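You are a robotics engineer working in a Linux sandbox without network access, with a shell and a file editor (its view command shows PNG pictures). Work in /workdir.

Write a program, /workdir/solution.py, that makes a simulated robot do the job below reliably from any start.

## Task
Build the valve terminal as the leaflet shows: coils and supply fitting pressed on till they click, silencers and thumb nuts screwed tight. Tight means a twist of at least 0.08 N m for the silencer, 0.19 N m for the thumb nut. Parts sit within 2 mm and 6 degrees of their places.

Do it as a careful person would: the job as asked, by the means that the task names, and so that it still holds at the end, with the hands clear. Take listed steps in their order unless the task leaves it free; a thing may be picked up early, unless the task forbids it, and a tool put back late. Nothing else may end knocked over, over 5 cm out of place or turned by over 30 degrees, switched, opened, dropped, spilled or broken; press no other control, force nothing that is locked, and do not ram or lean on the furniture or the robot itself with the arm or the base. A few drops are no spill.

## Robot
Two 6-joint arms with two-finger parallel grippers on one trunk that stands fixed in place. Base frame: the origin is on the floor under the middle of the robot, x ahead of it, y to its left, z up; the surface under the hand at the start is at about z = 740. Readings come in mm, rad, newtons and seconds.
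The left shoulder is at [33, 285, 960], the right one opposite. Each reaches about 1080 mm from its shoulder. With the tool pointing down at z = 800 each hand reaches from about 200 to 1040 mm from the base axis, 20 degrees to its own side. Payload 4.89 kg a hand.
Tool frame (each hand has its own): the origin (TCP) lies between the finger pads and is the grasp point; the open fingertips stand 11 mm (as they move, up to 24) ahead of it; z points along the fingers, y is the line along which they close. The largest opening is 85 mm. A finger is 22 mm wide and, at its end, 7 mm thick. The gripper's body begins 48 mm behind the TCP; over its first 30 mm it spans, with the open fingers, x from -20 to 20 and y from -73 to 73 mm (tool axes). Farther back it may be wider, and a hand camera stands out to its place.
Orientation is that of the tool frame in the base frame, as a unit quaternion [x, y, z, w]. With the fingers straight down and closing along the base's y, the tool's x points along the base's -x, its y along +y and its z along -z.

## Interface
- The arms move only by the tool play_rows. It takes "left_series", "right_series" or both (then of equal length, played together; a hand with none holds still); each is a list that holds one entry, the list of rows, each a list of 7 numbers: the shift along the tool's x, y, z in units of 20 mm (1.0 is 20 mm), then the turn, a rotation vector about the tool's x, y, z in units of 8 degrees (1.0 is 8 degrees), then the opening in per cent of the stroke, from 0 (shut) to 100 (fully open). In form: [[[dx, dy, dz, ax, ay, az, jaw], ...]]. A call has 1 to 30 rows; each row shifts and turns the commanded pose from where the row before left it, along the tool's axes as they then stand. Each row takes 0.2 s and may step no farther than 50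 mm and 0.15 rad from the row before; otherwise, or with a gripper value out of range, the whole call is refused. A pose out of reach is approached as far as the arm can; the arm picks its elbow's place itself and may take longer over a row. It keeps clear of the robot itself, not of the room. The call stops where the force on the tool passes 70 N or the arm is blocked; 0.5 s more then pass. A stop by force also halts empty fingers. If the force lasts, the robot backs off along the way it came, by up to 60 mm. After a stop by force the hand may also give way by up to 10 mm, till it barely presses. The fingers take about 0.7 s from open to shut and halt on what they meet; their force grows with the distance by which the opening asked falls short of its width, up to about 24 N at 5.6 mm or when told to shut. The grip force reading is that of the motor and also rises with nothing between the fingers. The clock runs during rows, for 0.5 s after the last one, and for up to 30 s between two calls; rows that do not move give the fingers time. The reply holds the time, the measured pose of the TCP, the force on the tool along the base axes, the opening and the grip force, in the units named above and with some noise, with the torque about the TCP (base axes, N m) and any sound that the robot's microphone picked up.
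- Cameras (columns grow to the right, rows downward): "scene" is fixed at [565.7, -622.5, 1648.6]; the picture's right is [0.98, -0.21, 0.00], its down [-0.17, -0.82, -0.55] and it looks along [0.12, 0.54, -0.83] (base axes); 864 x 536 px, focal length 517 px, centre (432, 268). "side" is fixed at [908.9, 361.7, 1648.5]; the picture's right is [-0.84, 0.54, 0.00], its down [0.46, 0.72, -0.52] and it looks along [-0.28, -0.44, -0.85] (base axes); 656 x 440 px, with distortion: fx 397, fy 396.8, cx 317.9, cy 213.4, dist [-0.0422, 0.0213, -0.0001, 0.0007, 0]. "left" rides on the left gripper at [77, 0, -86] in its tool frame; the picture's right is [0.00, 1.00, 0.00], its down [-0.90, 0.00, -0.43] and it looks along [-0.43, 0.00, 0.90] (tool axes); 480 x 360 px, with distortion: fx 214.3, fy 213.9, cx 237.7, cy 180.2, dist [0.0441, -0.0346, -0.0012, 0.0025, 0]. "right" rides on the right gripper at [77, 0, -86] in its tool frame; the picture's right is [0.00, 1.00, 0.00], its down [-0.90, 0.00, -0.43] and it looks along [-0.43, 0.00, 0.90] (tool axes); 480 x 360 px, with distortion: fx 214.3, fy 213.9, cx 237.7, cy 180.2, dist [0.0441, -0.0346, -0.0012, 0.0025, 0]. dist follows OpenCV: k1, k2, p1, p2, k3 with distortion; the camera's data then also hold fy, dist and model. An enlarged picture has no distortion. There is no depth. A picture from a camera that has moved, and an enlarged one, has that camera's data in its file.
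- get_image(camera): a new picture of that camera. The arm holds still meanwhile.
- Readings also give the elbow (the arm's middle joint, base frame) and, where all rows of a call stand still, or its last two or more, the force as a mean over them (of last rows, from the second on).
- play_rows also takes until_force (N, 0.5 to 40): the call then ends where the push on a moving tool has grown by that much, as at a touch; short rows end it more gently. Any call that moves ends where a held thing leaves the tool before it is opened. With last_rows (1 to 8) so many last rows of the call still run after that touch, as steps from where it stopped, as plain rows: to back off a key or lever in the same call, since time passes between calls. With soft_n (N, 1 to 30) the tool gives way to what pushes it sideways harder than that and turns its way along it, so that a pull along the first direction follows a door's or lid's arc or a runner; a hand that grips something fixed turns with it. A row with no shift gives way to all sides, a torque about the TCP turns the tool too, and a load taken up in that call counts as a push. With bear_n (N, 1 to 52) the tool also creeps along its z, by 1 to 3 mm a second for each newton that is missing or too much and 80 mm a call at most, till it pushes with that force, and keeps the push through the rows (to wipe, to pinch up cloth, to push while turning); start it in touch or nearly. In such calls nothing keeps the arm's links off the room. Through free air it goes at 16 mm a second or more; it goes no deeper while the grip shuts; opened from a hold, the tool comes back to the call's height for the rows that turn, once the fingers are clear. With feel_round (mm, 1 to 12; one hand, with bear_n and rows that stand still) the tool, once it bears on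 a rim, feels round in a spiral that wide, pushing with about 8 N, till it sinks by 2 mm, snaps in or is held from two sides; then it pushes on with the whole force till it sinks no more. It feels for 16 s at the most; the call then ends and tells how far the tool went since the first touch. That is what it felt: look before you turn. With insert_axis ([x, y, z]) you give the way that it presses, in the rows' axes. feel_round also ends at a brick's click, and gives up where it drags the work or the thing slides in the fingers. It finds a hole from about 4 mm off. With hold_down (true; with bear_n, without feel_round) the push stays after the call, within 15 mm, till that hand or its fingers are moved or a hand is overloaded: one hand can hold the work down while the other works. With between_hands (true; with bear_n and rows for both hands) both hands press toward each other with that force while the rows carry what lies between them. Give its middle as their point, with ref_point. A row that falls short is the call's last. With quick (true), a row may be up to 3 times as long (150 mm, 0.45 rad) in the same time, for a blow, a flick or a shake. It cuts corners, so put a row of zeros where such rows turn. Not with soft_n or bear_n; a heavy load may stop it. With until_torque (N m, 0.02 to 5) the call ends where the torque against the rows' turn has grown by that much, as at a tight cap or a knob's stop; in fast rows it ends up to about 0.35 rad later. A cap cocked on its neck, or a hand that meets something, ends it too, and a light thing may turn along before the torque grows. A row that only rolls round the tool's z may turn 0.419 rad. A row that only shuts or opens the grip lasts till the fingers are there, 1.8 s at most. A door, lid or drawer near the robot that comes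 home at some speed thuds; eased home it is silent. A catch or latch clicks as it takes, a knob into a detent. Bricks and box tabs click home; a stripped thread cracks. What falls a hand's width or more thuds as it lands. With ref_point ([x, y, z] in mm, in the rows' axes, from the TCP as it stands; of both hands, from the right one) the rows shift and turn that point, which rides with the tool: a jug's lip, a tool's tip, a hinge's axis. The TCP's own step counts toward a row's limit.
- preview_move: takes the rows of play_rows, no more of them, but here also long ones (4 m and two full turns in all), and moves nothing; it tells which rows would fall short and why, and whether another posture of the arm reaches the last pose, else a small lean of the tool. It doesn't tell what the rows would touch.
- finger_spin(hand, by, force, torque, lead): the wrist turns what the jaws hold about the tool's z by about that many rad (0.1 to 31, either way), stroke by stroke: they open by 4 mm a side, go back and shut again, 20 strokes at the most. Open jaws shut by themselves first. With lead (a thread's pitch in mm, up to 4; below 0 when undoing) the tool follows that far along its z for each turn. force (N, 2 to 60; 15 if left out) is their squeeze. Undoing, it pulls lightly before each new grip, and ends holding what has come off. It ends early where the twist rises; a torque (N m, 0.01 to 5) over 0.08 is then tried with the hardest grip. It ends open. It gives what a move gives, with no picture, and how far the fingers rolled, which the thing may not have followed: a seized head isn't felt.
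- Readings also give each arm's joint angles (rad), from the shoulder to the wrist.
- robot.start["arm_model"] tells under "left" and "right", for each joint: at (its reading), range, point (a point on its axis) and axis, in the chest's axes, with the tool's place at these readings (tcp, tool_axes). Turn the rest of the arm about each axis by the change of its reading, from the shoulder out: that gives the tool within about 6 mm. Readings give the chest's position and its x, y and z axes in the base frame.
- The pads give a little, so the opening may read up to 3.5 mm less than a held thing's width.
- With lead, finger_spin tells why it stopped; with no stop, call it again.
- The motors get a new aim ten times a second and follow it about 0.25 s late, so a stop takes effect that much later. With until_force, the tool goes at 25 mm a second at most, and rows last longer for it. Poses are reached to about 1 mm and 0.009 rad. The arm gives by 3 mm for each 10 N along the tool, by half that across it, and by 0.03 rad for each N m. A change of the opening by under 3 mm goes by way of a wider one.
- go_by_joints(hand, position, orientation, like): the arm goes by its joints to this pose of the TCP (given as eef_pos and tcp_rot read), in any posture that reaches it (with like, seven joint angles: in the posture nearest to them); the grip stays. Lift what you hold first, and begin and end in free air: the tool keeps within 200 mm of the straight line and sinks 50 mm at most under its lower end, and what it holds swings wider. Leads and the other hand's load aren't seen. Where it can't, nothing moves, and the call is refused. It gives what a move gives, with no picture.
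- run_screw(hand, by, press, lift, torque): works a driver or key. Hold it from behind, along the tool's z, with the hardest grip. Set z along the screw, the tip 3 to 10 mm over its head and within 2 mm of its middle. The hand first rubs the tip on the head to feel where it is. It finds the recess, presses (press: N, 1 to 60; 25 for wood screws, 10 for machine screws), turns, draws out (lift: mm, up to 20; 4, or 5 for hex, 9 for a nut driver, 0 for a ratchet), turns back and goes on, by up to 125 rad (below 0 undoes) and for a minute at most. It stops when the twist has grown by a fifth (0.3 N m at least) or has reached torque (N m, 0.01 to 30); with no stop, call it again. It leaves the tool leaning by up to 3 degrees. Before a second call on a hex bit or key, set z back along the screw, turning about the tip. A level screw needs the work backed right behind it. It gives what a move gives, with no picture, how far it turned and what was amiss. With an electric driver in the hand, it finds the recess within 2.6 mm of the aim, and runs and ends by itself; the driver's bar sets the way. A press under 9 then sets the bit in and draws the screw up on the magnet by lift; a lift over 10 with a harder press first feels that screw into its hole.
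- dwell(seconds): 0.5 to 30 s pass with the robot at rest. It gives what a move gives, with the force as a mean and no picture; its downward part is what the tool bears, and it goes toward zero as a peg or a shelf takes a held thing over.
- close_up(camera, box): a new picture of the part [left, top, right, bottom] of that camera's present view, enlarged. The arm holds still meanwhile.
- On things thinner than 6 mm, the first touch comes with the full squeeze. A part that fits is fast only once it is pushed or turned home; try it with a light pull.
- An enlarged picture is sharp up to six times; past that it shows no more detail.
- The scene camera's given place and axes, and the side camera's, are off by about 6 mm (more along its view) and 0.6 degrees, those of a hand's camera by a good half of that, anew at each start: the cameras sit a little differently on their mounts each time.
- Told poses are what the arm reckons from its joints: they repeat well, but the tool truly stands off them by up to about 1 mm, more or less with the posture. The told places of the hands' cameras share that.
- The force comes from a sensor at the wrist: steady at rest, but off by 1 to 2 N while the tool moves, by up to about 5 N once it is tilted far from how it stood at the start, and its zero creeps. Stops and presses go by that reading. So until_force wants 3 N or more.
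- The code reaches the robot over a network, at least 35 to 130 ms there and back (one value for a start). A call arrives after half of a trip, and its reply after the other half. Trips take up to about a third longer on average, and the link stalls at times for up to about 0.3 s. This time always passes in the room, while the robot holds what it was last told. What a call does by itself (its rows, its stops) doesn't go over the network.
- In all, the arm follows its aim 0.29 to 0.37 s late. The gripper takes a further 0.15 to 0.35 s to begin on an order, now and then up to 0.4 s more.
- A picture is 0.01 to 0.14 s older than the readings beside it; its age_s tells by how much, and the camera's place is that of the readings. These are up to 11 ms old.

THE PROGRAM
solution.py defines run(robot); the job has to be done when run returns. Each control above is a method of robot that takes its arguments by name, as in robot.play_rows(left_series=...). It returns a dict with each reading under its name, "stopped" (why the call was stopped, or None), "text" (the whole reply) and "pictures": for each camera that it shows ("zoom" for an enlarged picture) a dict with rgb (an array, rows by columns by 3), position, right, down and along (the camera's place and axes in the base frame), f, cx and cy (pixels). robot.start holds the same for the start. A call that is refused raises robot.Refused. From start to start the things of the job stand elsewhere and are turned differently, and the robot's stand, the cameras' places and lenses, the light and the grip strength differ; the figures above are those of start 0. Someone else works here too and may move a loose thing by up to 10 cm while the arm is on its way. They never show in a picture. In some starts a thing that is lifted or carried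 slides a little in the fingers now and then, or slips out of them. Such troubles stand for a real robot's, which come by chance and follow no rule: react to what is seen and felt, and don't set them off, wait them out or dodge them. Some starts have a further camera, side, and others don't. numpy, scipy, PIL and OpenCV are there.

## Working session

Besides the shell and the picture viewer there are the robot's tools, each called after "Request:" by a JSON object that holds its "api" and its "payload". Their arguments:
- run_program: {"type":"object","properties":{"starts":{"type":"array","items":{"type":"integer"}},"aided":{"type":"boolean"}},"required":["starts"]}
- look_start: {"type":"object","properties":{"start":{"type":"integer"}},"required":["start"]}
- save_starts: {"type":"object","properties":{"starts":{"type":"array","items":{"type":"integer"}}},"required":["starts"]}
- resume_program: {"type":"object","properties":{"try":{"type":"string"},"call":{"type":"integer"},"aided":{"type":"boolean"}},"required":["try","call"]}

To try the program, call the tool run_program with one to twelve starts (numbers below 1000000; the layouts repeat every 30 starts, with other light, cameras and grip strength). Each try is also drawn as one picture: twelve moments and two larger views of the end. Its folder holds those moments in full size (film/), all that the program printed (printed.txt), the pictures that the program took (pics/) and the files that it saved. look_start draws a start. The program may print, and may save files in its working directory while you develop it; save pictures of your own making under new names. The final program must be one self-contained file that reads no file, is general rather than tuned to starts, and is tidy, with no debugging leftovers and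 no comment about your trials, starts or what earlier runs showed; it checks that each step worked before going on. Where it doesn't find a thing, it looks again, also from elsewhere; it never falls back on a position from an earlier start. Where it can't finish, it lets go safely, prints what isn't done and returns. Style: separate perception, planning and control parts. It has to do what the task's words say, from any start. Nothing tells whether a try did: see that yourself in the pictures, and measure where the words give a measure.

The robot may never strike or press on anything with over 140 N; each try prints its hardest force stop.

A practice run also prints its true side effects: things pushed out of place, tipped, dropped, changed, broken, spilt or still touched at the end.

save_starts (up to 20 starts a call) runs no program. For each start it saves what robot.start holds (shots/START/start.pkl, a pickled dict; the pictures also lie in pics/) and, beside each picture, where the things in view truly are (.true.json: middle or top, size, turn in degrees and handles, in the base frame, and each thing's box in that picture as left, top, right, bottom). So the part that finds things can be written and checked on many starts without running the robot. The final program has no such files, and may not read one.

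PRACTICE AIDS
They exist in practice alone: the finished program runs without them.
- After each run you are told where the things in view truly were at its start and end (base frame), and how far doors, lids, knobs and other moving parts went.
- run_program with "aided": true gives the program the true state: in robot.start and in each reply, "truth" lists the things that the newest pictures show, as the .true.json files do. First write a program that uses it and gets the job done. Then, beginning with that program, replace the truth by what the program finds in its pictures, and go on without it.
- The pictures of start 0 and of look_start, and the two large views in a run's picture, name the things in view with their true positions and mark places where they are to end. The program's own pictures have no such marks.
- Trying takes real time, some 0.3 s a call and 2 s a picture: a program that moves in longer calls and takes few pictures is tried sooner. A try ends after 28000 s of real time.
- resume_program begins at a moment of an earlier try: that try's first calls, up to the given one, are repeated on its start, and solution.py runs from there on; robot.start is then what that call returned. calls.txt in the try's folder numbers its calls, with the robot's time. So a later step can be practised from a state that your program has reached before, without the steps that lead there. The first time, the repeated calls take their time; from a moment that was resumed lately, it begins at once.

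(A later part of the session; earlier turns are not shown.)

Request:
{"api": "run_program", "payload": {"starts": [14,7], "aided": true}}

```text
start 14: the program ran to its end; ended at 76 s after 54 calls; force stops 0; side effects: none; picture: runs/007_start14/film.png
truly, at the start (base frame, mm): seal plate middle [678.0, 373.0, 748.0], turned -89.0 degrees; blue valve middle [860.0, 240.0, 760.0], turned 127.0 degrees; seal plate middle [693.0, 315.0, 753.0], turned -94.0 degrees; red valve middle [860.0, 380.0, 760.0], turned -142.0 degrees; seal plate middle [697.0, 242.0, 753.0], turned -92.0 degrees; gold valve middle [957.0, 207.0, 760.0], turned -12.0 degrees; seal plate middle [704.0, 136.0, 742.0], turned -122.0 degrees; blue valve middle [774.0, 333.0, 760.0], turned -178.0 degrees; clamp bar middle [737.0, -104.0, 743.0], turned -94.0 degrees; solenoid coil middle [855.0, -349.0, 754.0], turned -95.0 degrees; solenoid coil middle [1051.0, -181.0, 754.0], turned -97.0 degrees; solenoid coil middle [837.0, -304.0, 754.0], turned -79.0 degrees; solenoid coil middle [669.0, -140.0, 754.0], turned 43.0 degrees; silencer middle [771.0, -281.0, 761.0], turned 166.0 degrees; thumb nut middle [857.0, -254.0, 747.0], turned 83.0 degrees; silencer middle [966.0, 17.0, 761.0], turned 21.0 degrees
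truly, at the end (base frame, mm): seal plate middle [678.0, 373.0, 748.0], turned -89.0 degrees; blue valve middle [860.0, 240.0, 760.0], turned 127.0 degrees; seal plate middle [693.0, 315.0, 753.0], turned -94.0 degrees; red valve middle [860.0, 380.0, 760.0], turned -142.0 degrees; seal plate middle [697.0, 242.0, 753.0], turned -92.0 degrees; gold valve middle [957.0, 207.0, 760.0], turned -12.0 degrees; seal plate middle [704.0, 136.0, 742.0], turned -122.0 degrees; blue valve middle [774.0, 333.0, 760.0], turned -178.0 degrees; clamp bar middle [737.0, -104.0, 743.0], turned -94.0 degrees; solenoid coil middle [855.0, -349.0, 754.0], turned -95.0 degrees; solenoid coil middle [1051.0, -181.0, 754.0], turned -97.0 degrees; solenoid coil middle [837.0, -304.0, 754.0], turned -79.0 degrees; solenoid coil middle [669.0, -140.0, 754.0], turned 43.0 degrees; silencer middle [771.0, -281.0, 761.0], turned 166.0 degrees; thumb nut middle [857.0, -254.0, 747.0], turned 83.0 degrees; silencer middle [966.0, 17.0, 761.0], turned 21.0 degrees
[818.54040775  -3.92487785 767.66937267] 140.34332275390625 [1.         1.010282   0.98871416]
(array([[ 9.99999275e-01,  1.20453428e-03,  0.00000000e+00,
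         8.22338167e+02],
       [-1.20453428e-03,  9.99999275e-01,  0.00000000e+00,
        -4.48066002e+00],
       [ 0.00000000e+00,  0.00000000e+00,  1.00000000e+00,
         7.64243418e+02],
       [ 0.00000000e+00,  0.00000000e+00,  0.00000000e+00,
         1.00000000e+00]]), np.float64(0.8857189827333501)) [-3.07039297e+00  4.70445178e-01  4.55877175e+00  2.03138868e-03
 -7.91033329e-04  2.63017284e-04]
[820.99097128  -7.43636928 767.45187525] 171.67665100097656 [0.98809594 1.0116953  1.        ]
(array([[ 9.99999999e-01,  4.46156752e-05,  0.00000000e+00,
         8.22068917e+02],
       [-4.46156752e-05,  9.99999999e-01,  0.00000000e+00,
        -4.55435878e+00],
       [ 0.00000000e+00,  0.00000000e+00,  1.00000000e+00,
         7.63110888e+02],
       [ 0.00000000e+00,  0.00000000e+00,  0.00000000e+00,
         1.00000000e+00]]), np.float64(0.8933305007849374)) [ 3.23189678e-01  5.68355620e-01  5.78318475e+00 -3.72445832e-03
 -2.74344228e-03 -3.94555724e-03]

start 7: the program ran to its end; ended at 77 s after 55 calls; force stops 0; side effects: none; picture: runs/007_start7/film.png
truly, at the start (base frame, mm): seal plate middle [476.0, 258.0, 752.0], turned -84.0 degrees; blue valve middle [747.0, 192.0, 760.0], turned 78.0 degrees; seal plate middle [616.0, 100.0, 742.0], turned -95.0 degrees; red valve middle [604.0, 211.0, 760.0], turned -125.0 degrees; seal plate middle [489.0, 53.0, 742.0], turned -92.0 degrees; gold valve middle [419.0, -83.0, 760.0], turned 169.0 degrees; seal plate middle [521.0, 98.0, 752.0], turned -88.0 degrees; blue valve middle [659.0, 306.0, 760.0], turned 67.0 degrees; clamp bar middle [542.0, -135.0, 743.0], turned -86.0 degrees; solenoid coil middle [760.0, -408.0, 754.0], turned 95.0 degrees; solenoid coil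 middle [608.0, -416.0, 754.0], turned 64.0 degrees; solenoid coil middle [661.0, -408.0, 754.0], turned 20.0 degrees; solenoid coil middle [636.0, -480.0, 754.0], turned -100.0 degrees; silencer middle [516.0, -272.0, 761.0], turned 180.0 degrees; thumb nut middle [691.0, -148.0, 747.0], turned -118.0 degrees; silencer middle [426.0, -295.0, 761.0], turned 86.0 degrees
truly, at the end (base frame, mm): seal plate middle [476.0, 258.0, 752.0], turned -84.0 degrees; blue valve middle [747.0, 192.0, 760.0], turned 78.0 degrees; seal plate middle [616.0, 100.0, 742.0], turned -95.0 degrees; red valve middle [604.0, 211.0, 760.0], turned -125.0 degrees; seal plate middle [489.0, 53.0, 742.0], turned -92.0 degrees; gold valve middle [419.0, -83.0, 760.0], turned 169.0 degrees; seal plate middle [521.0, 98.0, 752.0], turned -88.0 degrees; blue valve middle [659.0, 306.0, 760.0], turned 67.0 degrees; clamp bar middle [542.0, -135.0, 743.0], turned -86.0 degrees; solenoid coil middle [760.0, -408.0, 754.0], turned 95.0 degrees; solenoid coil middle [608.0, -416.0, 754.0], turned 64.0 degrees; solenoid coil middle [661.0, -408.0, 754.0], turned 20.0 degrees; solenoid coil middle [636.0, -480.0, 754.0], turned -100.0 degrees; silencer middle [516.0, -272.0, 761.0], turned 180.0 degrees; thumb nut middle [691.0, -148.0, 747.0], turned -118.0 degrees; silencer middle [426.0, -295.0, 761.0], turned 86.0 degrees
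[ 620.52425365 -101.90452171  761.26119752] 124.34333038330078 [0.98262095 1.0136229  1.002857  ]
(array([[ 9.99998326e-01,  1.82978705e-03,  0.00000000e+00,
         6.23228963e+02],
       [-1.82978705e-03,  9.99998326e-01,  0.00000000e+00,
        -1.06503836e+02],
       [ 0.00000000e+00,  0.00000000e+00,  1.00000000e+00,
         7.63566463e+02],
       [ 0.00000000e+00,  0.00000000e+00,  0.00000000e+00,
         1.00000000e+00]]), np.float64(0.8819794436182083)) [-4.04290812e+00 -3.22709508e+00 -2.00571319e+00  4.75277774e-03
  2.15390093e-03  2.61311693e-03]
[ 621.44014908 -104.04648009  765.73323573] 122.34333038330078 [0.9936312  1.0156726  0.99099183]
(array([[ 9.99999472e-01,  1.02795837e-03,  0.00000000e+00,
         6.21369798e+02],
       [-1.02795837e-03,  9.99999472e-01,  0.00000000e+00,
        -1.06208060e+02],
       [ 0.00000000e+00,  0.00000000e+00,  1.00000000e+00,
         7.63193656e+02],
       [ 0.00000000e+00,  0.00000000e+00,  0.00000000e+00,
         1.00000000e+00]]), np.float64(0.8690628996256377)) [-8.37060873e-01 -2.62577867e-01  2.77784916e+00  5.49924750e-03
  4.14012769e-03  1.39830393e-03]
```

```bash
cd /workdir; for r in $(ls -d runs/* | tail -2); do cat $r/printed.txt; ls -l --time-style=full-iso $r; done
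```

```text
[818.54040775  -3.92487785 767.66937267] 140.34332275390625 [1.         1.010282   0.98871416]
(array([[ 9.99999275e-01,  1.20453428e-03,  0.00000000e+00,
         8.22338167e+02],
       [-1.20453428e-03,  9.99999275e-01,  0.00000000e+00,
        -4.48066002e+00],
       [ 0.00000000e+00,  0.00000000e+00,  1.00000000e+00,
         7.64243418e+02],
       [ 0.00000000e+00,  0.00000000e+00,  0.00000000e+00,
         1.00000000e+00]]), np.float64(0.8857189827333501)) [-3.07039297e+00  4.70445178e-01  4.55877175e+00  2.03138868e-03
 -7.91033329e-04  2.63017284e-04]
[820.99097128  -7.43636928 767.45187525] 171.67665100097656 [0.98809594 1.0116953  1.        ]
(array([[ 9.99999999e-01,  4.46156752e-05,  0.00000000e+00,
         8.22068917e+02],
       [-4.46156752e-05,  9.99999999e-01,  0.00000000e+00,
        -4.55435878e+00],
       [ 0.00000000e+00,  0.00000000e+00,  1.00000000e+00,
         7.63110888e+02],
       [ 0.00000000e+00,  0.00000000e+00,  0.00000000e+00,
         1.00000000e+00]]), np.float64(0.8933305007849374)) [ 3.23189678e-01  5.68355620e-01  5.78318475e+00 -3.72445832e-03
 -2.74344228e-03 -3.94555724e-03]
total 17620
-rw-r--r-- 1 agent agent     1029 1970-01-01 00:00:00.000000000 +0000 calls.txt
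drwxr-xr-x 2 agent agent     4096 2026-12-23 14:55:35.569594319 +0000 film
-rw-r--r-- 1 agent agent  1480506 1970-01-01 00:00:00.000000000 +0000 film.png
drwxr-xr-x 2 agent agent     4096 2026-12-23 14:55:25.691201619 +0000 pics
-rw-r--r-- 1 agent agent     1138 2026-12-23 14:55:29.393594059 +0000 printed.txt
-rw-r--r-- 1 agent agent    35851 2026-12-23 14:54:31.118112795 +0000 solution.py
-rw-r--r-- 1 agent agent 16506260 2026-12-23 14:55:29.401594059 +0000 views.pkl
[ 620.52425365 -101.90452171  761.26119752] 124.34333038330078 [0.98262095 1.0136229  1.002857  ]
(array([[ 9.99998326e-01,  1.82978705e-03,  0.00000000e+00,
         6.23228963e+02],
       [-1.82978705e-03,  9.99998326e-01,  0.00000000e+00,
        -1.06503836e+02],
       [ 0.00000000e+00,  0.00000000e+00,  1.00000000e+00,
         7.63566463e+02],
       [ 0.00000000e+00,  0.00000000e+00,  0.00000000e+00,
         1.00000000e+00]]), np.float64(0.8819794436182083)) [-4.04290812e+00 -3.22709508e+00 -2.00571319e+00  4.75277774e-03
  2.15390093e-03  2.61311693e-03]
[ 621.44014908 -104.04648009  765.73323573] 122.34333038330078 [0.9936312  1.0156726  0.99099183]
(array([[ 9.99999472e-01,  1.02795837e-03,  0.00000000e+00,
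         6.21369798e+02],
       [-1.02795837e-03,  9.99999472e-01,  0.00000000e+00,
        -1.06208060e+02],
       [ 0.00000000e+00,  0.00000000e+00,  1.00000000e+00,
         7.63193656e+02],
       [ 0.00000000e+00,  0.00000000e+00,  0.00000000e+00,
         1.00000000e+00]]), np.float64(0.8690628996256377)) [-8.37060873e-01 -2.62577867e-01  2.77784916e+00  5.49924750e-03
  4.14012769e-03  1.39830393e-03]
total 17812
-rw-r--r-- 1 agent agent     1051 1970-01-01 00:00:00.000000000 +0000 calls.txt
drwxr-xr-x 2 agent agent     4096 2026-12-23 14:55:32.345594183 +0000 film
-rw-r--r-- 1 agent agent  1677621 1970-01-01 00:00:00.000000000 +0000 film.png
drwxr-xr-x 2 agent agent     4096 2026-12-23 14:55:22.831664614 +0000 pics
-rw-r--r-- 1 agent agent     1144 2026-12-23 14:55:26.397593932 +0000 printed.txt
-rw-r--r-- 1 agent agent    35851 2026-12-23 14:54:29.929184925 +0000 solution.py
-rw-r--r-- 1 agent agent 16506260 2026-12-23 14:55:26.417593933 +0000 views.pkl
```

```bash
cd /workdir; ls; ls dev dev/src runs; wc -l dev/src/*.py dev/*.py
```

```text
dev
pics
runs
shots
solution.py
start0
v
dev:
base0.py
collect.py
dims.py
dims2.py
g1.py
g2.py
g3.py
geo.py
m1.py
mont.py
src
t1.py
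t2.py
truth.py

dev/src:
1_geometry.py
2a_body.py
2b_models.py
3a_fit.py
3b_calib.py
4a_reach.py
5_control.py

runs:
003_start0
004_start0
005_start0
006_start0
007_start14
007_start7
   96 dev/src/1_geometry.py
  142 dev/src/2a_body.py
   85 dev/src/2b_models.py
  173 dev/src/3a_fit.py
   66 dev/src/3b_calib.py
   61 dev/src/4a_reach.py
   92 dev/src/5_control.py
   41 dev/base0.py
   34 dev/collect.py
   77 dev/dims.py
   53 dev/dims2.py
   24 dev/g1.py
   18 dev/g2.py
   24 dev/g3.py
   22 dev/geo.py
   12 dev/m1.py
   12 dev/mont.py
   19 dev/t1.py
    9 dev/t2.py
    6 dev/truth.py
 1066 total
```

```bash
cd /workdir; cat dev/src/1_geometry.py dev/src/2a_body.py dev/src/2b_models.py
```

```text
"""Builds the valve terminal with two arms and their hand cameras.

The file has six parts:
  GEOMETRY    poses as 4 x 4 matrices, in mm
  SHAPES      the parts, the bench and the gripper as boxes and cylinders
  PERCEPTION  finds those shapes in pictures by their edges and colours
  PLANNING    reach, clearance, grasps, regrasps and viewpoints
  CONTROL     moves of one arm, guarded by force
  JOB         the steps of the leaflet, each with its check
"""
import itertools
from collections import namedtuple
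from dataclasses import dataclass, field
from functools import cached_property, lru_cache

import cv2
import numpy as np
from scipy.optimize import least_squares
from scipy.spatial.transform import Rotation

# ======================================================================
# GEOMETRY
# ======================================================================

UP = np.array([0.0, 0.0, 1.0])


def shift(x=0.0, y=0.0, z=0.0):
    pose = np.eye(4)
    pose[:3, 3] = x, y, z
    return pose


def turn(axis, degrees):
    i, j = {"x": (1, 2), "y": (2, 0), "z": (0, 1)}[axis]
    c, s = np.cos(np.radians(degrees)), np.sin(np.radians(degrees))
    pose = np.eye(4)
    pose[i, i], pose[i, j], pose[j, i], pose[j, j] = c, -s, s, c
    return pose


def make_pose(position, axes):
    pose = np.eye(4)
    pose[:3, :3], pose[:3, 3] = axes, position
    return pose


def inverse(pose):
    return make_pose(-pose[:3, :3].T @ pose[:3, 3], pose[:3, :3].T)


def apply(pose, points):
    return np.asarray(points, float) @ pose[:3, :3].T + pose[:3, 3]


def moved(pose, step):
    """The pose shifted by step[:3] and turned about its own origin by the rotation vector step[3:]."""
    step = np.asarray(step, float)
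    return make_pose(pose[:3, 3] + step[:3], cv2.Rodrigues(step[3:].copy())[0] @ pose[:3, :3])


def step_between(start, end):
    """The step for which moved(start, step) is end."""
    rotation = Rotation.from_matrix(end[:3, :3] @ start[:3, :3].T)
    return np.concatenate([end[:3, 3] - start[:3, 3], rotation.as_rotvec()])


def norm(vectors):
    return np.sqrt(np.sum(np.square(vectors), axis=-1))


def unit(vectors):
    return vectors / np.maximum(norm(vectors), 1e-12)[..., None]


def angle_between(a, b):
    return np.degrees(np.arccos(np.clip(unit(a) @ unit(b), -1, 1)))


def heading(vector):
    return np.degrees(np.arctan2(vector[1], vector[0]))


def wrapped(degrees):
    return (degrees + 180) % 360 - 180


def grid(*ranges):
    return np.stack(np.meshgrid(*ranges, indexing="ij"), -1).reshape(-1, len(ranges)).astype(float)


def pointing_down(yaw=0.0, pitch=0.0):
    """A tool that points down, with its camera facing along yaw, and is tipped that way by pitch."""
    return turn("z", yaw) @ turn("y", 180 - pitch)


# ======================================================================
# SHAPES
# ======================================================================

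# A VAGUE solid hides things and takes up room, but its edges aren't looked for.
METAL, WHITE, BLACK, HOLE, GREEN, BLUE, RED, GOLD, CREAM, BACKGROUND, VAGUE = range(11)

Solid = namedtuple("Solid", "low high round paint")
Outline = namedtuple("Outline", "points sideways behind ahead")


def box(x, y, z, paint):
    """A box from a range along each axis; a single number r stands for (-r, r)."""
    low, high = zip(*[r if isinstance(r, tuple) else (-r, r) for r in (x, y, z)])
    return Solid(low, high, False, paint)


def cylinder(x, y, radius, z, paint):
    return Solid((x - radius, y - radius, z[0]), (x + radius, y + radius, z[1]), True, paint)


def on_top(z, layer=1):
    """The z range of a flat mark on a face at that height."""
    return z - 0.2, z + 0.01 * layer


def bevelled(solid, bevel):
    """Three boxes whose joint outline is that of the box with bevelled edges."""
    insets = bevel * (1 - np.eye(3))
    return [Solid(solid.low + inset, solid.high - inset, False, solid.paint) for inset in insets]


def spaced(start, end, spacing):
    count = max(1, round(abs(end - start) / spacing))
    return start + (end - start) * (np.arange(count) + 0.5) / count


class Body:
    """A rigid thing made of boxes and of cylinders along its z."""

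    def __init__(self, solids, spacing=2.0):
        self.solids, self.spacing = solids, spacing
        self.low = np.array([s.low for s in solids], float)
        self.high = np.array([s.high for s in solids], float)
        self.round = np.array([s.round for s in solids])
        self.paint = np.array([s.paint for s in solids])
        self.middles, self.halves = (self.low + self.high) / 2, (self.high - self.low) / 2
        self.corners = grid(*zip(self.low.min(0), self.high.max(0)))
        self.middle = self.corners.mean(0)
        self.radius = norm(self.corners[0] - self.middle)

    @cached_property
    def edges(self):
        """Points on all edges and rims, with the direction of the edge at each."""
        points, directions = [], []
        for low, high, middle, half, is_round in zip(self.low, self.high, self.middles, self.halves, self.round):
            levels = [high[2]] if half[2] < 0.15 else [low[2], high[2]]
            if is_round:
                angles = spaced(0, 2 * np.pi, min(self.spacing / half[0], 0.4))
                for z in levels:
                    points.append(np.c_[middle[:2] + half[0] * np.c_[np.cos(angles), np.sin(angles)], z + 0 * angles])
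                    directions.append(np.c_[-np.sin(angles), np.cos(angles), 0 * angles])
                continue
            for axis in np.flatnonzero(half > 0.6):
                ranges = [(low[0], high[0]), (low[1], high[1]), levels]
                ranges[axis] = spaced(low[axis], high[axis], self.spacing)
                points.append(grid(*ranges))
                directions.append(np.tile(np.eye(3)[axis], (len(points[-1]), 1)))
        return np.concatenate(points), np.concatenate(directions)

    @cached_property
    def skin(self):
        """Points all over the surface, for clearance checks."""
        points = []
        for low, high, middle, half, is_round in zip(self.low, self.high, self.middles, self.halves, self.round):
            if half[2] < 0.15:
                continue
            ranges = [np.linspace(a, b, 2 + int((b - a) / max(4, self.spacing))) for a, b in zip(low, high)]
            if is_round:
                angle, z = grid(spaced(0, 2 * np.pi, min(3 / half[0], 0.8)), ranges[2]).T
                points.append(np.c_[middle[:2] + half[0] * np.c_[np.cos(angle), np.sin(angle)], z])
            else:
                block = grid(*ranges)
                points.append(block[(np.abs(block - middle) > half - 1e-6).any(1)])
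        points = np.concatenate(points)
        return points[np.unique(np.round(points / 0.7), axis=0, return_index=True)[1]]

    def distance(self, points):
        """How far each point lies outside the body; below zero inside."""
        offset = np.abs(points[:, None] - self.middles)
        beyond = offset - self.halves
        beyond[:, self.round, 0] = norm(offset[:, self.round, :2]) - self.halves[self.round, 0]
        beyond[:, self.round, 1] = -np.inf
        return (norm(np.maximum(beyond, 0)) + np.minimum(beyond.max(2), 0)).min(1)

    def cast(self, eye, rays, shrink=0.0):
        """For each ray from the eye: the distance to the first solid, its paint and the face that is hit."""
        slopes = 1 / np.where(np.abs(rays) < 1e-9, 1e-9, rays)
        centre = (self.middles - eye).T[:, None] * slopes.T[:, :, None]
        span = (self.halves - shrink).T[:, None] * np.abs(slopes).T[:, :, None]
        if self.round.any():
            axes, flat = self.middles[self.round, :2] - eye[:2], rays[:, :2]
            length = np.maximum(np.sum(flat ** 2, 1), 1e-12)[:, None]
            nearest = flat @ axes.T / length
            square = nearest ** 2 - (np.sum(axes ** 2, 1) - (self.halves[self.round, 0] - shrink) ** 2) / length
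            centre[0][:, self.round], span[0][:, self.round] = nearest, np.sign(square) * np.sqrt(np.abs(square))
        entries = centre - span
        depth = entries.max(0)
        depth[(depth > (centre + span).min(0)) | (depth < 0)] = np.inf
        rows, first = np.arange(len(rays)), depth.argmin(1)
        depth = depth[rows, first]
        return depth, np.where(np.isfinite(depth), self.paint[first], BACKGROUND), entries[:, rows, first].argmax(0)

    def flanks(self, eye):
        """Points on the lines along which the cylinders turn away from the eye."""
        points = [np.empty((0, 3))]
        for middle, half in zip(self.middles[self.round], self.halves[self.round]):
            toward = eye[:2] - middle[:2]
            if half[2] > 0.6 and norm(toward) > 1.5 * half[0]:
                angles = np.arctan2(toward[1], toward[0]) + np.arccos(half[0] / norm(toward)) * np.array([-1, 1])
                steep = max(0.2, norm(toward) / norm(eye - middle))
                heights = middle[2] + spaced(-half[2], half[2], min(self.spacing, 2) / steep)
                angle, z = grid(angles, heights).T
                points.append(np.c_[middle[:2] + half[0] * np.c_[np.cos(angle), np.sin(angle)], z])
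        return np.concatenate(points)

    def outline(self, eye):
        """The edge points that show from the eye, with the paint on either side of them."""
        flanks = self.flanks(eye)
        points = np.concatenate([self.edges[0], flanks])
        directions = np.concatenate([self.edges[1], np.tile(UP, (len(flanks), 1))])
        seen = self.cast(eye, unit(points - eye), 0.04)[0] > norm(points - eye) - 0.3
        points = points[seen]
        sideways = unit(np.cross(points - eye, directions[seen]))
        beside = np.concatenate([points - 0.12 * sideways, points + 0.12 * sideways])
        depth, paint, face = (a.reshape(2, -1) for a in self.cast(eye, unit(beside - eye)))
        stepped = (face[0] != face[1]) | (np.abs(np.diff(np.minimum(depth, 1e6), axis=0)[0]) > 4)
        shows = (paint[0] != paint[1]) | (stepped & ~np.isin(paint[0], (BLACK, HOLE, CREAM, BACKGROUND)))
        shows &= (paint != VAGUE).all(0)
        return Outline(points[shows], sideways[shows], paint[0, shows], paint[1, shows])


# The manifold's frame: the origin lies on its bright face, amid the four stations; x points to the rear,
# y toward station 1. Each part's frame: the origin lies in its underside, on its bore or between its holes.

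BENCH_Z = 740.0
MANIFOLD_HEIGHT = 24.0
STATIONS = (57, 19, -19, -57)
SUPPLY_PORT = (-16, 137)
EXHAUST_PORTS = ((28, 137), (28, -137))
STUDS = ((-2, 100), (-2, -100))
BLOCK_TOP, POST_TOP, STUD_TOP, PIN_TOP = 6.0, 34.8, 53.2, 10.0
STEM_X, STEM_FOOT, STEM_TOP = 41.5, 14.0, 41.0


def ring(x, y, outer, inner, z):
    return [cylinder(x, y, outer, on_top(z), METAL), cylinder(x, y, inner, on_top(z, 2), BLACK)]


def pin(x, y, radius, z, paint):
    shoulder = z[1] - 0.45 * radius
    return [cylinder(x, y, radius, (z[0], shoulder), paint), cylinder(x, y, 0.67 * radius, (shoulder, z[1]), paint)]


def manifold_body():
    solids = [box((-33.9, 45.6), 82, (-24, 0), METAL), *ring(*SUPPLY_PORT, 7.55, 5, 6.2)]
    for ends, port, stud in zip(((82, 157), (-157, -82)), EXHAUST_PORTS, STUDS):
        solids += [*bevelled(box((-34, 45.8), ends, (-24, 5.8), BLACK), 1), *ring(*port, 7.55, 5, 6.2),
                   cylinder(*stud, 7, (5.8, POST_TOP), VAGUE), *pin(*stud, 2.95, (POST_TOP, STUD_TOP), METAL)]
    for y in STATIONS:
        solids += [cylinder(x, y, 2.6, on_top(0), BLACK) for x in (-10, 0, 10)]
        solids += [cylinder(x, y, 1.9, (0, 9.5), HOLE) for x in (-21, 21)]
        solids.append(box((-44, -33.9), (y - 13, y + 13), (-19, -6), VAGUE))
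    return Body(solids, 3)


def valve_body(paint):
    return Body([box(29, 9.85, (0, 30), paint), box((29, 64.9), 9.85, (0, 13.85), paint),
                 *bevelled(box((-34, -28), 9.4, (0, 28.5), BLACK), 0.7),
                 *pin(STEM_X, 0, 3.92, (13.85, STEM_TOP), METAL),
                 cylinder(19, 0, 3, on_top(30.35), WHITE), box((-25.5, -14.5), 8, on_top(30.3), WHITE)])


MANIFOLD = manifold_body()
PLATE = Body([box(29, 10, (0, 4.95), GREEN), *(cylinder(x, 0, 4.55, on_top(5), HOLE) for x in (-10, 0, 10)),
              *(cylinder(x, 0, 2.28, on_top(4.95), HOLE) for x in (-21, 21))], 1.5)
COIL = Body([*bevelled(box((-10, 13.8), 9.9, (0, 28), BLACK), 1), *bevelled(box((13, 21.8), 7, (7, 22.8), METAL), 0.4),
             *ring(0, 0, 7.04, 4.2, 28.5)], 1.5)
BAR = Body([box(7.9, 111.9, (0, 5.95), METAL), *(cylinder(0, y, 3.8, on_top(5.95), HOLE) for y in (-100, 100))], 4)
NUT = Body([cylinder(0, 0, 6, (0, 4), METAL), cylinder(0, 0, 12.1, (4, 14), METAL),
            cylinder(0, 0, 3.3, on_top(14.1), HOLE)], 1.5)
SILENCER = Body([cylinder(0, 0, 4.6, (0, 7.8), BLACK), cylinder(0, 0, 8.2, (7.8, 13), BLACK),
                 cylinder(0, 0, 8, (13, 41), CREAM), cylinder(0, 0, 7.4, (41, 42.3), CREAM),
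                 cylinder(0, 0, 6, (42.3, 42.9), CREAM)], 1.5)
FITTING = Body([cylinder(0, 0, 4.4, (0, 7), METAL), cylinder(0, 0, 6.95, (7, 21.1), METAL),
                cylinder(0, 0, 7.1, (21.1, 26), BLUE), cylinder(0, 0, 2.9, on_top(26), HOLE)], 1.5)


def tip_reach(opening):
    """How far the fingertips stand ahead of the TCP; they swing on links 57.5 mm long."""
    return np.sqrt(57.5 ** 2 - (opening / 2 - 5.7) ** 2) - 32.8


def both_sides(x, y, z):
    return [box(x, y, z, BLACK), box(x, (-y[1], -y[0]), z, BLACK)]


@lru_cache(maxsize=64)
def pads(opening):
    """The two pads with their rounded corners."""
    half, tip = opening / 2, tip_reach(opening)
    return Body([solid for a in np.radians([0, 22, 45, 68, 90]) for solid in
                 both_sides(6 + 5 * np.cos(a), (half, half + 6.6), (tip - 37.5, tip - 5 + 5 * np.sin(a)))], 1)


@lru_cache(maxsize=256)
def fingers(opening):
    """Pads, fingers, links and palm in the tool's frame."""
    half, tip = opening / 2, tip_reach(opening)
    return Body([*both_sides(11, (half, half + 7.5), (tip - 37.5, tip)),
                 *both_sides(8, (half + 7, half + 15), (tip - 42, tip - 6)),
                 *both_sides(18, (half, half + 23), (tip - 58, tip - 38)),
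                 *both_sides(15, (half + 22, half + 35), (tip - 58, tip - 43)),
                 *both_sides(20, (half * 0.6, half * 0.7 + 44), (tip - 75, tip - 58)),
                 box(20, 72, (-95, -48), BLACK)])
```

```bash
cd /workdir; cat dev/src/3a_fit.py dev/src/3b_calib.py
```

```text
# ======================================================================
# PERCEPTION
# ======================================================================

Placed = namedtuple("Placed", "body pose")
Matches = namedtuple("Matches", "points normals pixels strength scale")

CAMERA_MOUNT = make_pose((77, 0, -86), (turn("y", -25.46) @ turn("z", 90))[:3, :3])

# How far a fit may move a pose: along x, y, z in mm and about them in rad.
FLAT = (30, 30, 0.3, 0.002, 0.002, 1)
FREE = (30, 30, 8, 0.3, 0.3, 1)


def ramp(values, zero, one):
    return np.clip((values - zero) / (one - zero), 0, 1)


def likeness(colours):
    """How well each colour, given relative to the bench's grey, suits each paint (first axis)."""
    r, g, b = np.moveaxis(colours, -1, 0)
    light = (r + g + b) / 3
    scale = light + 0.15
    green = ramp((g - np.maximum(r, b)) / scale, 0.04, 0.13)
    blue = ramp((b - r) / scale, 0.22, 0.42) * ramp((b - g) / scale, 0.03, 0.12)
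    red = ramp((r - g) / scale, 0.2, 0.4) * ramp((g - b) / (np.abs(r - b) + 0.02), 0.42, 0.25)
    gold = ramp((g - b) / scale, 0.2, 0.36) * ramp((r - g) / scale, 0.0, 0.08)
    warm = (r - b) / scale
    cream = ramp(warm, 0.03, 0.08) * ramp(warm, 0.42, 0.3) * ramp((g - b) / scale, 0.015, 0.05) * ramp(light, 0.3, 0.45)
    plain = ramp((np.maximum(np.maximum(r, g), b) - np.minimum(np.minimum(r, g), b)) / scale, 0.45, 0.25)
    metal, white = plain * ramp(light, 0.2, 0.45), plain * ramp(light, 0.45, 0.7)
    black, hole = plain * ramp(light, 0.68, 0.48), ramp(light, 1.5, 0.6)
    return np.stack([metal, white, black, hole, green, blue, red, gold, cream, np.ones_like(r)])


def agreement(like, behind, ahead):
    """How well an edge's sides suit their paints; like(paints, side) is the likeness on side -1 or 1."""
    result = 1.0
    for own, other, side in ((behind, ahead, -1), (ahead, behind, 1)):
        marked = ((own == BACKGROUND) & ~np.isin(other, (METAL, WHITE, HOLE)))[:, None]
        value = like(np.where(marked[:, 0], other, own), side)
        result = result * np.where(marked, 1 - 0.7 * value, 0.1 + 0.9 * value)
    return result


class View:
    """A picture without distortion from a hand's camera."""

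    def __init__(self, picture, opening, camera):
        self.rgb, self.f = picture["rgb"], picture["f"]
        self.centre = np.array([picture["cx"], picture["cy"]]) - 0.5
        self.size = np.array(self.rgb.shape[1::-1])
        left, _, right = np.linalg.svd(np.array([picture["right"], picture["down"], picture["along"]]).T)
        self.tool = make_pose(picture["position"], left @ right) @ inverse(CAMERA_MOUNT)
        self.opening, self.camera = opening, camera

    @property
    def pose(self):
        return self.tool @ self.camera.mount

    @property
    def eye(self):
        return self.pose[:3, 3]

    @cached_property
    def grey(self):
        """The colour that the bench has in this picture."""
        light = (self.rgb[::4, ::4] / self.camera.tint).min(2)
        lit = light[(light > 0.6 * self.camera.level) & (light < 1.3 * self.camera.level)]
        level = np.median(lit) if lit.size > 0.05 * light.size else self.camera.level
        return np.float32(self.camera.tint * level)

    @property
    def colours(self):
        return view_colours(self)

    def project(self, points):
        local = apply(inverse(self.pose), points)
        return local[..., :2] / np.maximum(local[..., 2:], 1) * self.f + self.centre

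    def at_height(self, pixels, z):
        """The points at height z that the pixels show."""
        flat = (np.atleast_2d(pixels) - self.centre) / self.f
        rays = np.c_[flat, np.ones(len(flat))] @ self.pose[:3, :3].T
        return self.eye + rays * ((z - self.eye[2]) / np.minimum(rays[:, 2:], -0.05))

    def shows(self, points, others=(), border=3):
        """Which points lie in the picture, hidden neither by the fingers nor by the other things."""
        pixels, eye = self.project(points), self.eye
        seen = ((pixels > border) & (pixels < self.size - 1 - border)).all(1)
        rays, depths = unit(points - eye), norm(points - eye)
        for body, pose in [Placed(fingers(round(self.opening, 1)), self.tool), *others]:
            toward = apply(pose, body.middle) - eye
            near = seen & (toward @ toward - (rays @ toward) ** 2 < body.radius ** 2)
            if near.any():
                hit = body.cast(apply(inverse(pose), eye), rays[near] @ pose[:3, :3], -0.5)[0]
                seen[near] = hit > depths[near] - 2.5
        return seen


@lru_cache(maxsize=48)
def view_colours(view):
    return cv2.GaussianBlur(np.float32(view.rgb) / view.grey, (0, 0), 0.7)


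def edge_strength(contrast):
    return contrast ** 2 / (contrast ** 2 + 0.045 ** 2)


def match_edges(view, outline, pose, reach):
    """Looks up to reach mm to both sides of each outline point for the edge that belongs to it."""
    points = apply(pose, outline.points)
    pixels = view.project(points)
    along = np.cross(outline.sideways @ pose[:3, :3].T, unit(points - view.eye))
    tangents = unit(view.project(points + 0.1 * along) - pixels)
    normals = tangents[:, ::-1] * (-1, 1)
    scale = view.f / norm(points.mean(0) - view.eye)
    span = max(2.5, reach * scale)
    offsets = np.arange(-int(span) - 3, int(span) + 4)
    across = pixels[:, None] + normals[:, None] * offsets[:, None]
    profile = np.mean([cv2.remap(view.colours, np.float32(across + t * tangents[:, None]), None, cv2.INTER_LINEAR,
                                 borderMode=cv2.BORDER_REPLICATE)
                       for t in np.array([-1, 0, 1]) * min(2.0, 0.5 * scale)], axis=0)
    contrast = norm(profile[:, 2:] - profile[:, :-2]) / np.sqrt(3)
    before, here, after = contrast[:, :-2], contrast[:, 1:-1], contrast[:, 2:]
    likes, rows = likeness(profile), np.arange(len(points))
    suits = agreement(lambda paints, side: likes[paints, rows, 2 + 2 * side:len(offsets) - 2 + 2 * side],
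                      outline.behind, outline.ahead)
    strength = edge_strength(here) * suits * ((here >= before) & (here > after))
    best = np.argmax(strength * here ** 0.3 * np.exp(-(offsets[2:-2] / span) ** 2), axis=1)
    a, b, c = before[rows, best], here[rows, best], after[rows, best]
    found = offsets[2:-2][best] + np.clip((a - c) / np.minimum(2 * (a - 2 * b + c), -1e-6), -0.5, 0.5)
    return Matches(outline.points, normals, pixels + normals * found[:, None], strength[rows, best], scale)


def visible_outline(view, body, pose, others=()):
    outline = body.outline(apply(inverse(pose), view.eye))
    seen = view.shows(apply(pose, outline.points), others)
    return Outline(*(a[seen] for a in outline))


def misfit(view, matches, pose):
    """The distances in pixels between the outline's points and their edges."""
    return np.sum((view.project(apply(pose, matches.points)) - matches.pixels) * matches.normals, axis=1)


def fit(body, pose, views, slack=FLAT, reaches=(4, 2, 1, 0.6), others=()):
    """Moves the body onto its edges in the views. Returns its pose and the share of its outline that is found."""
    start, stiffness, score = pose, np.diag(1 / np.square(slack)), 0.0
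    for reach in reaches:
        outlines = [(view, visible_outline(view, body, pose, others)) for view in views]
        found = [(view, match_edges(view, o, pose, reach)) for view, o in outlines if len(o.points) >= 10]
        if not found:
            return start, 0.0
        for narrowing in (0.6, 0.4, 0.25, 0.25):
            matrix, vector = stiffness.copy(), stiffness @ step_between(pose, start)
            for view, matches in found:
                camera, points = view.pose, apply(pose, matches.points)
                local = apply(inverse(camera), points)
                slope = np.c_[matches.normals, -np.sum(matches.normals * local[:, :2], 1) / local[:, 2]]
                slope = (slope * view.f / local[:, 2:]) @ camera[:3, :3].T
                jacobian = np.c_[slope, np.cross(points - pose[:3, 3], slope)]
                errors = misfit(view, matches, pose)
                weights = matches.strength / (1 + (errors / max(0.8, narrowing * reach * matches.scale)) ** 2) ** 2
                weights *= min(1, 60 / len(errors)) / (0.3 + 0.04 * matches.scale) ** 2
                matrix += jacobian.T @ (jacobian * weights[:, None])
                vector -= jacobian.T @ (errors * weights)
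            pose = moved(pose, np.linalg.solve(matrix, vector))
        score = np.mean(np.concatenate([
            m.strength * ramp(np.abs(misfit(view, m, pose)) / (0.8 + 0.25 * m.scale), 2, 1) for view, m in found]))
    return pose, score


@dataclass
class Camera:
    """What is learnt about a hand's camera: its true mount, its colour cast and the bench's brightness in it."""
    mount: np.ndarray = field(default_factory=CAMERA_MOUNT.copy)
    tint: np.ndarray = field(default_factory=lambda: np.ones(3))
    level: float = 140.0

    def balance(self, view, points):
        """Takes the commonest colour at these points as the bench's grey."""
        u, v = np.int32(view.project(points[view.shows(points)])).T
        colours = np.float32(cv2.blur(view.rgb, (3, 3))[v, u]) + 0.01
        light = colours.mean(1)
        self.level = float(np.percentile(light, 60))
        usual = np.abs(light - self.level) < 0.15 * self.level
        self.tint = np.median(colours[usual] / light[usual, None], axis=0)


def calibrate(camera, views, manifold, pad_view, others=()):
    """Finds the camera's mount from views of the manifold and of the pads. Returns the manifold's pose and a score."""
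    poses = [fit(MANIFOLD, manifold, [view], (20, 20, 10, 0.01, 0.01, 0.05), (12, 8, 4, 2, 1), others)[0]
             for view in views]
    pad_body, scales = pads(pad_view.opening), np.tile([1, 1, 1, 0.002, 0.002, 0.002], 2)
    for pad_reach in (None, 3, 1.2, 0.8):
        found = [(view, match_edges(view, visible_outline(view, MANIFOLD, pose, others), pose, 0.8), None)
                 for view, pose in zip(views, poses)]
        if pad_reach:
            outline = pad_body.outline(camera.mount[:3, 3])
            tips = outline.points[:, 2] > tip_reach(pad_view.opening) - 8
            matches = match_edges(pad_view, Outline(*(a[tips] for a in outline)), pad_view.tool, pad_reach)
            found.append((pad_view, matches._replace(strength=2 * matches.strength), pad_view.tool))
        mount = camera.mount

        def errors(x):
            camera.mount, pose = moved(mount, (x * scales)[:6]), moved(manifold, (x * scales)[6:])
            edges = [m.strength * misfit(view, m, pose if fixed is None else fixed) for view, m, fixed in found]
            return np.concatenate([*edges, 0.05 * x, [0.5 * (pose[2, 3] - MANIFOLD_HEIGHT - BENCH_Z)]])

        x = least_squares(errors, np.zeros(12), loss="soft_l1", f_scale=0.6, max_nfev=25).x
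        camera.mount, manifold = moved(mount, (x * scales)[:6]), moved(manifold, (x * scales)[6:])
        poses = [manifold] * len(views)
    score = fit(MANIFOLD, manifold, views, reaches=(1,), others=others)[1]
    return shift(*manifold[:3, 3]) @ turn("z", heading(manifold[:3, 0])), score


def blobs(view, paint, z, areas):
    """The middles, at height z, of the patches of that paint whose area in mm2 lies in the given range."""
    mask = np.uint8(likeness(cv2.blur(view.colours, (3, 3)))[paint] > 0.5)
    _, _, stats, middles = cv2.connectedComponentsWithStats(mask)
    points = view.at_height(middles, z)
    across, down = view.at_height(middles + (1, 0), z) - points, view.at_height(middles + (0, 1), z) - points
    area = stats[:, cv2.CC_STAT_AREA] * norm(np.cross(across, down))
    wanted = (area > areas[0]) & (area < areas[1]) & (np.arange(len(area)) > 0)
    return points[wanted][view.shows(points[wanted])]


def find_manifold(view):
    """Its pose from the two black end blocks, or None."""
    height, best = BENCH_Z + MANIFOLD_HEIGHT, (None, 0.4)
    for a, b in itertools.permutations(blobs(view, BLACK, height, (2500, 16000)), 2):
        if abs(norm(a - b) - 239) < 35:
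            guess = shift(*(a + b) / 2) @ turn("z", heading(a - b) - 90) @ shift(-6)
            found = fit(MANIFOLD, guess, [view], (30, 30, 8, 0.01, 0.01, 1), (20, 12, 8, 4, 3, 2))
            best = max(best, found, key=lambda result: result[1])
    return best[0]
```

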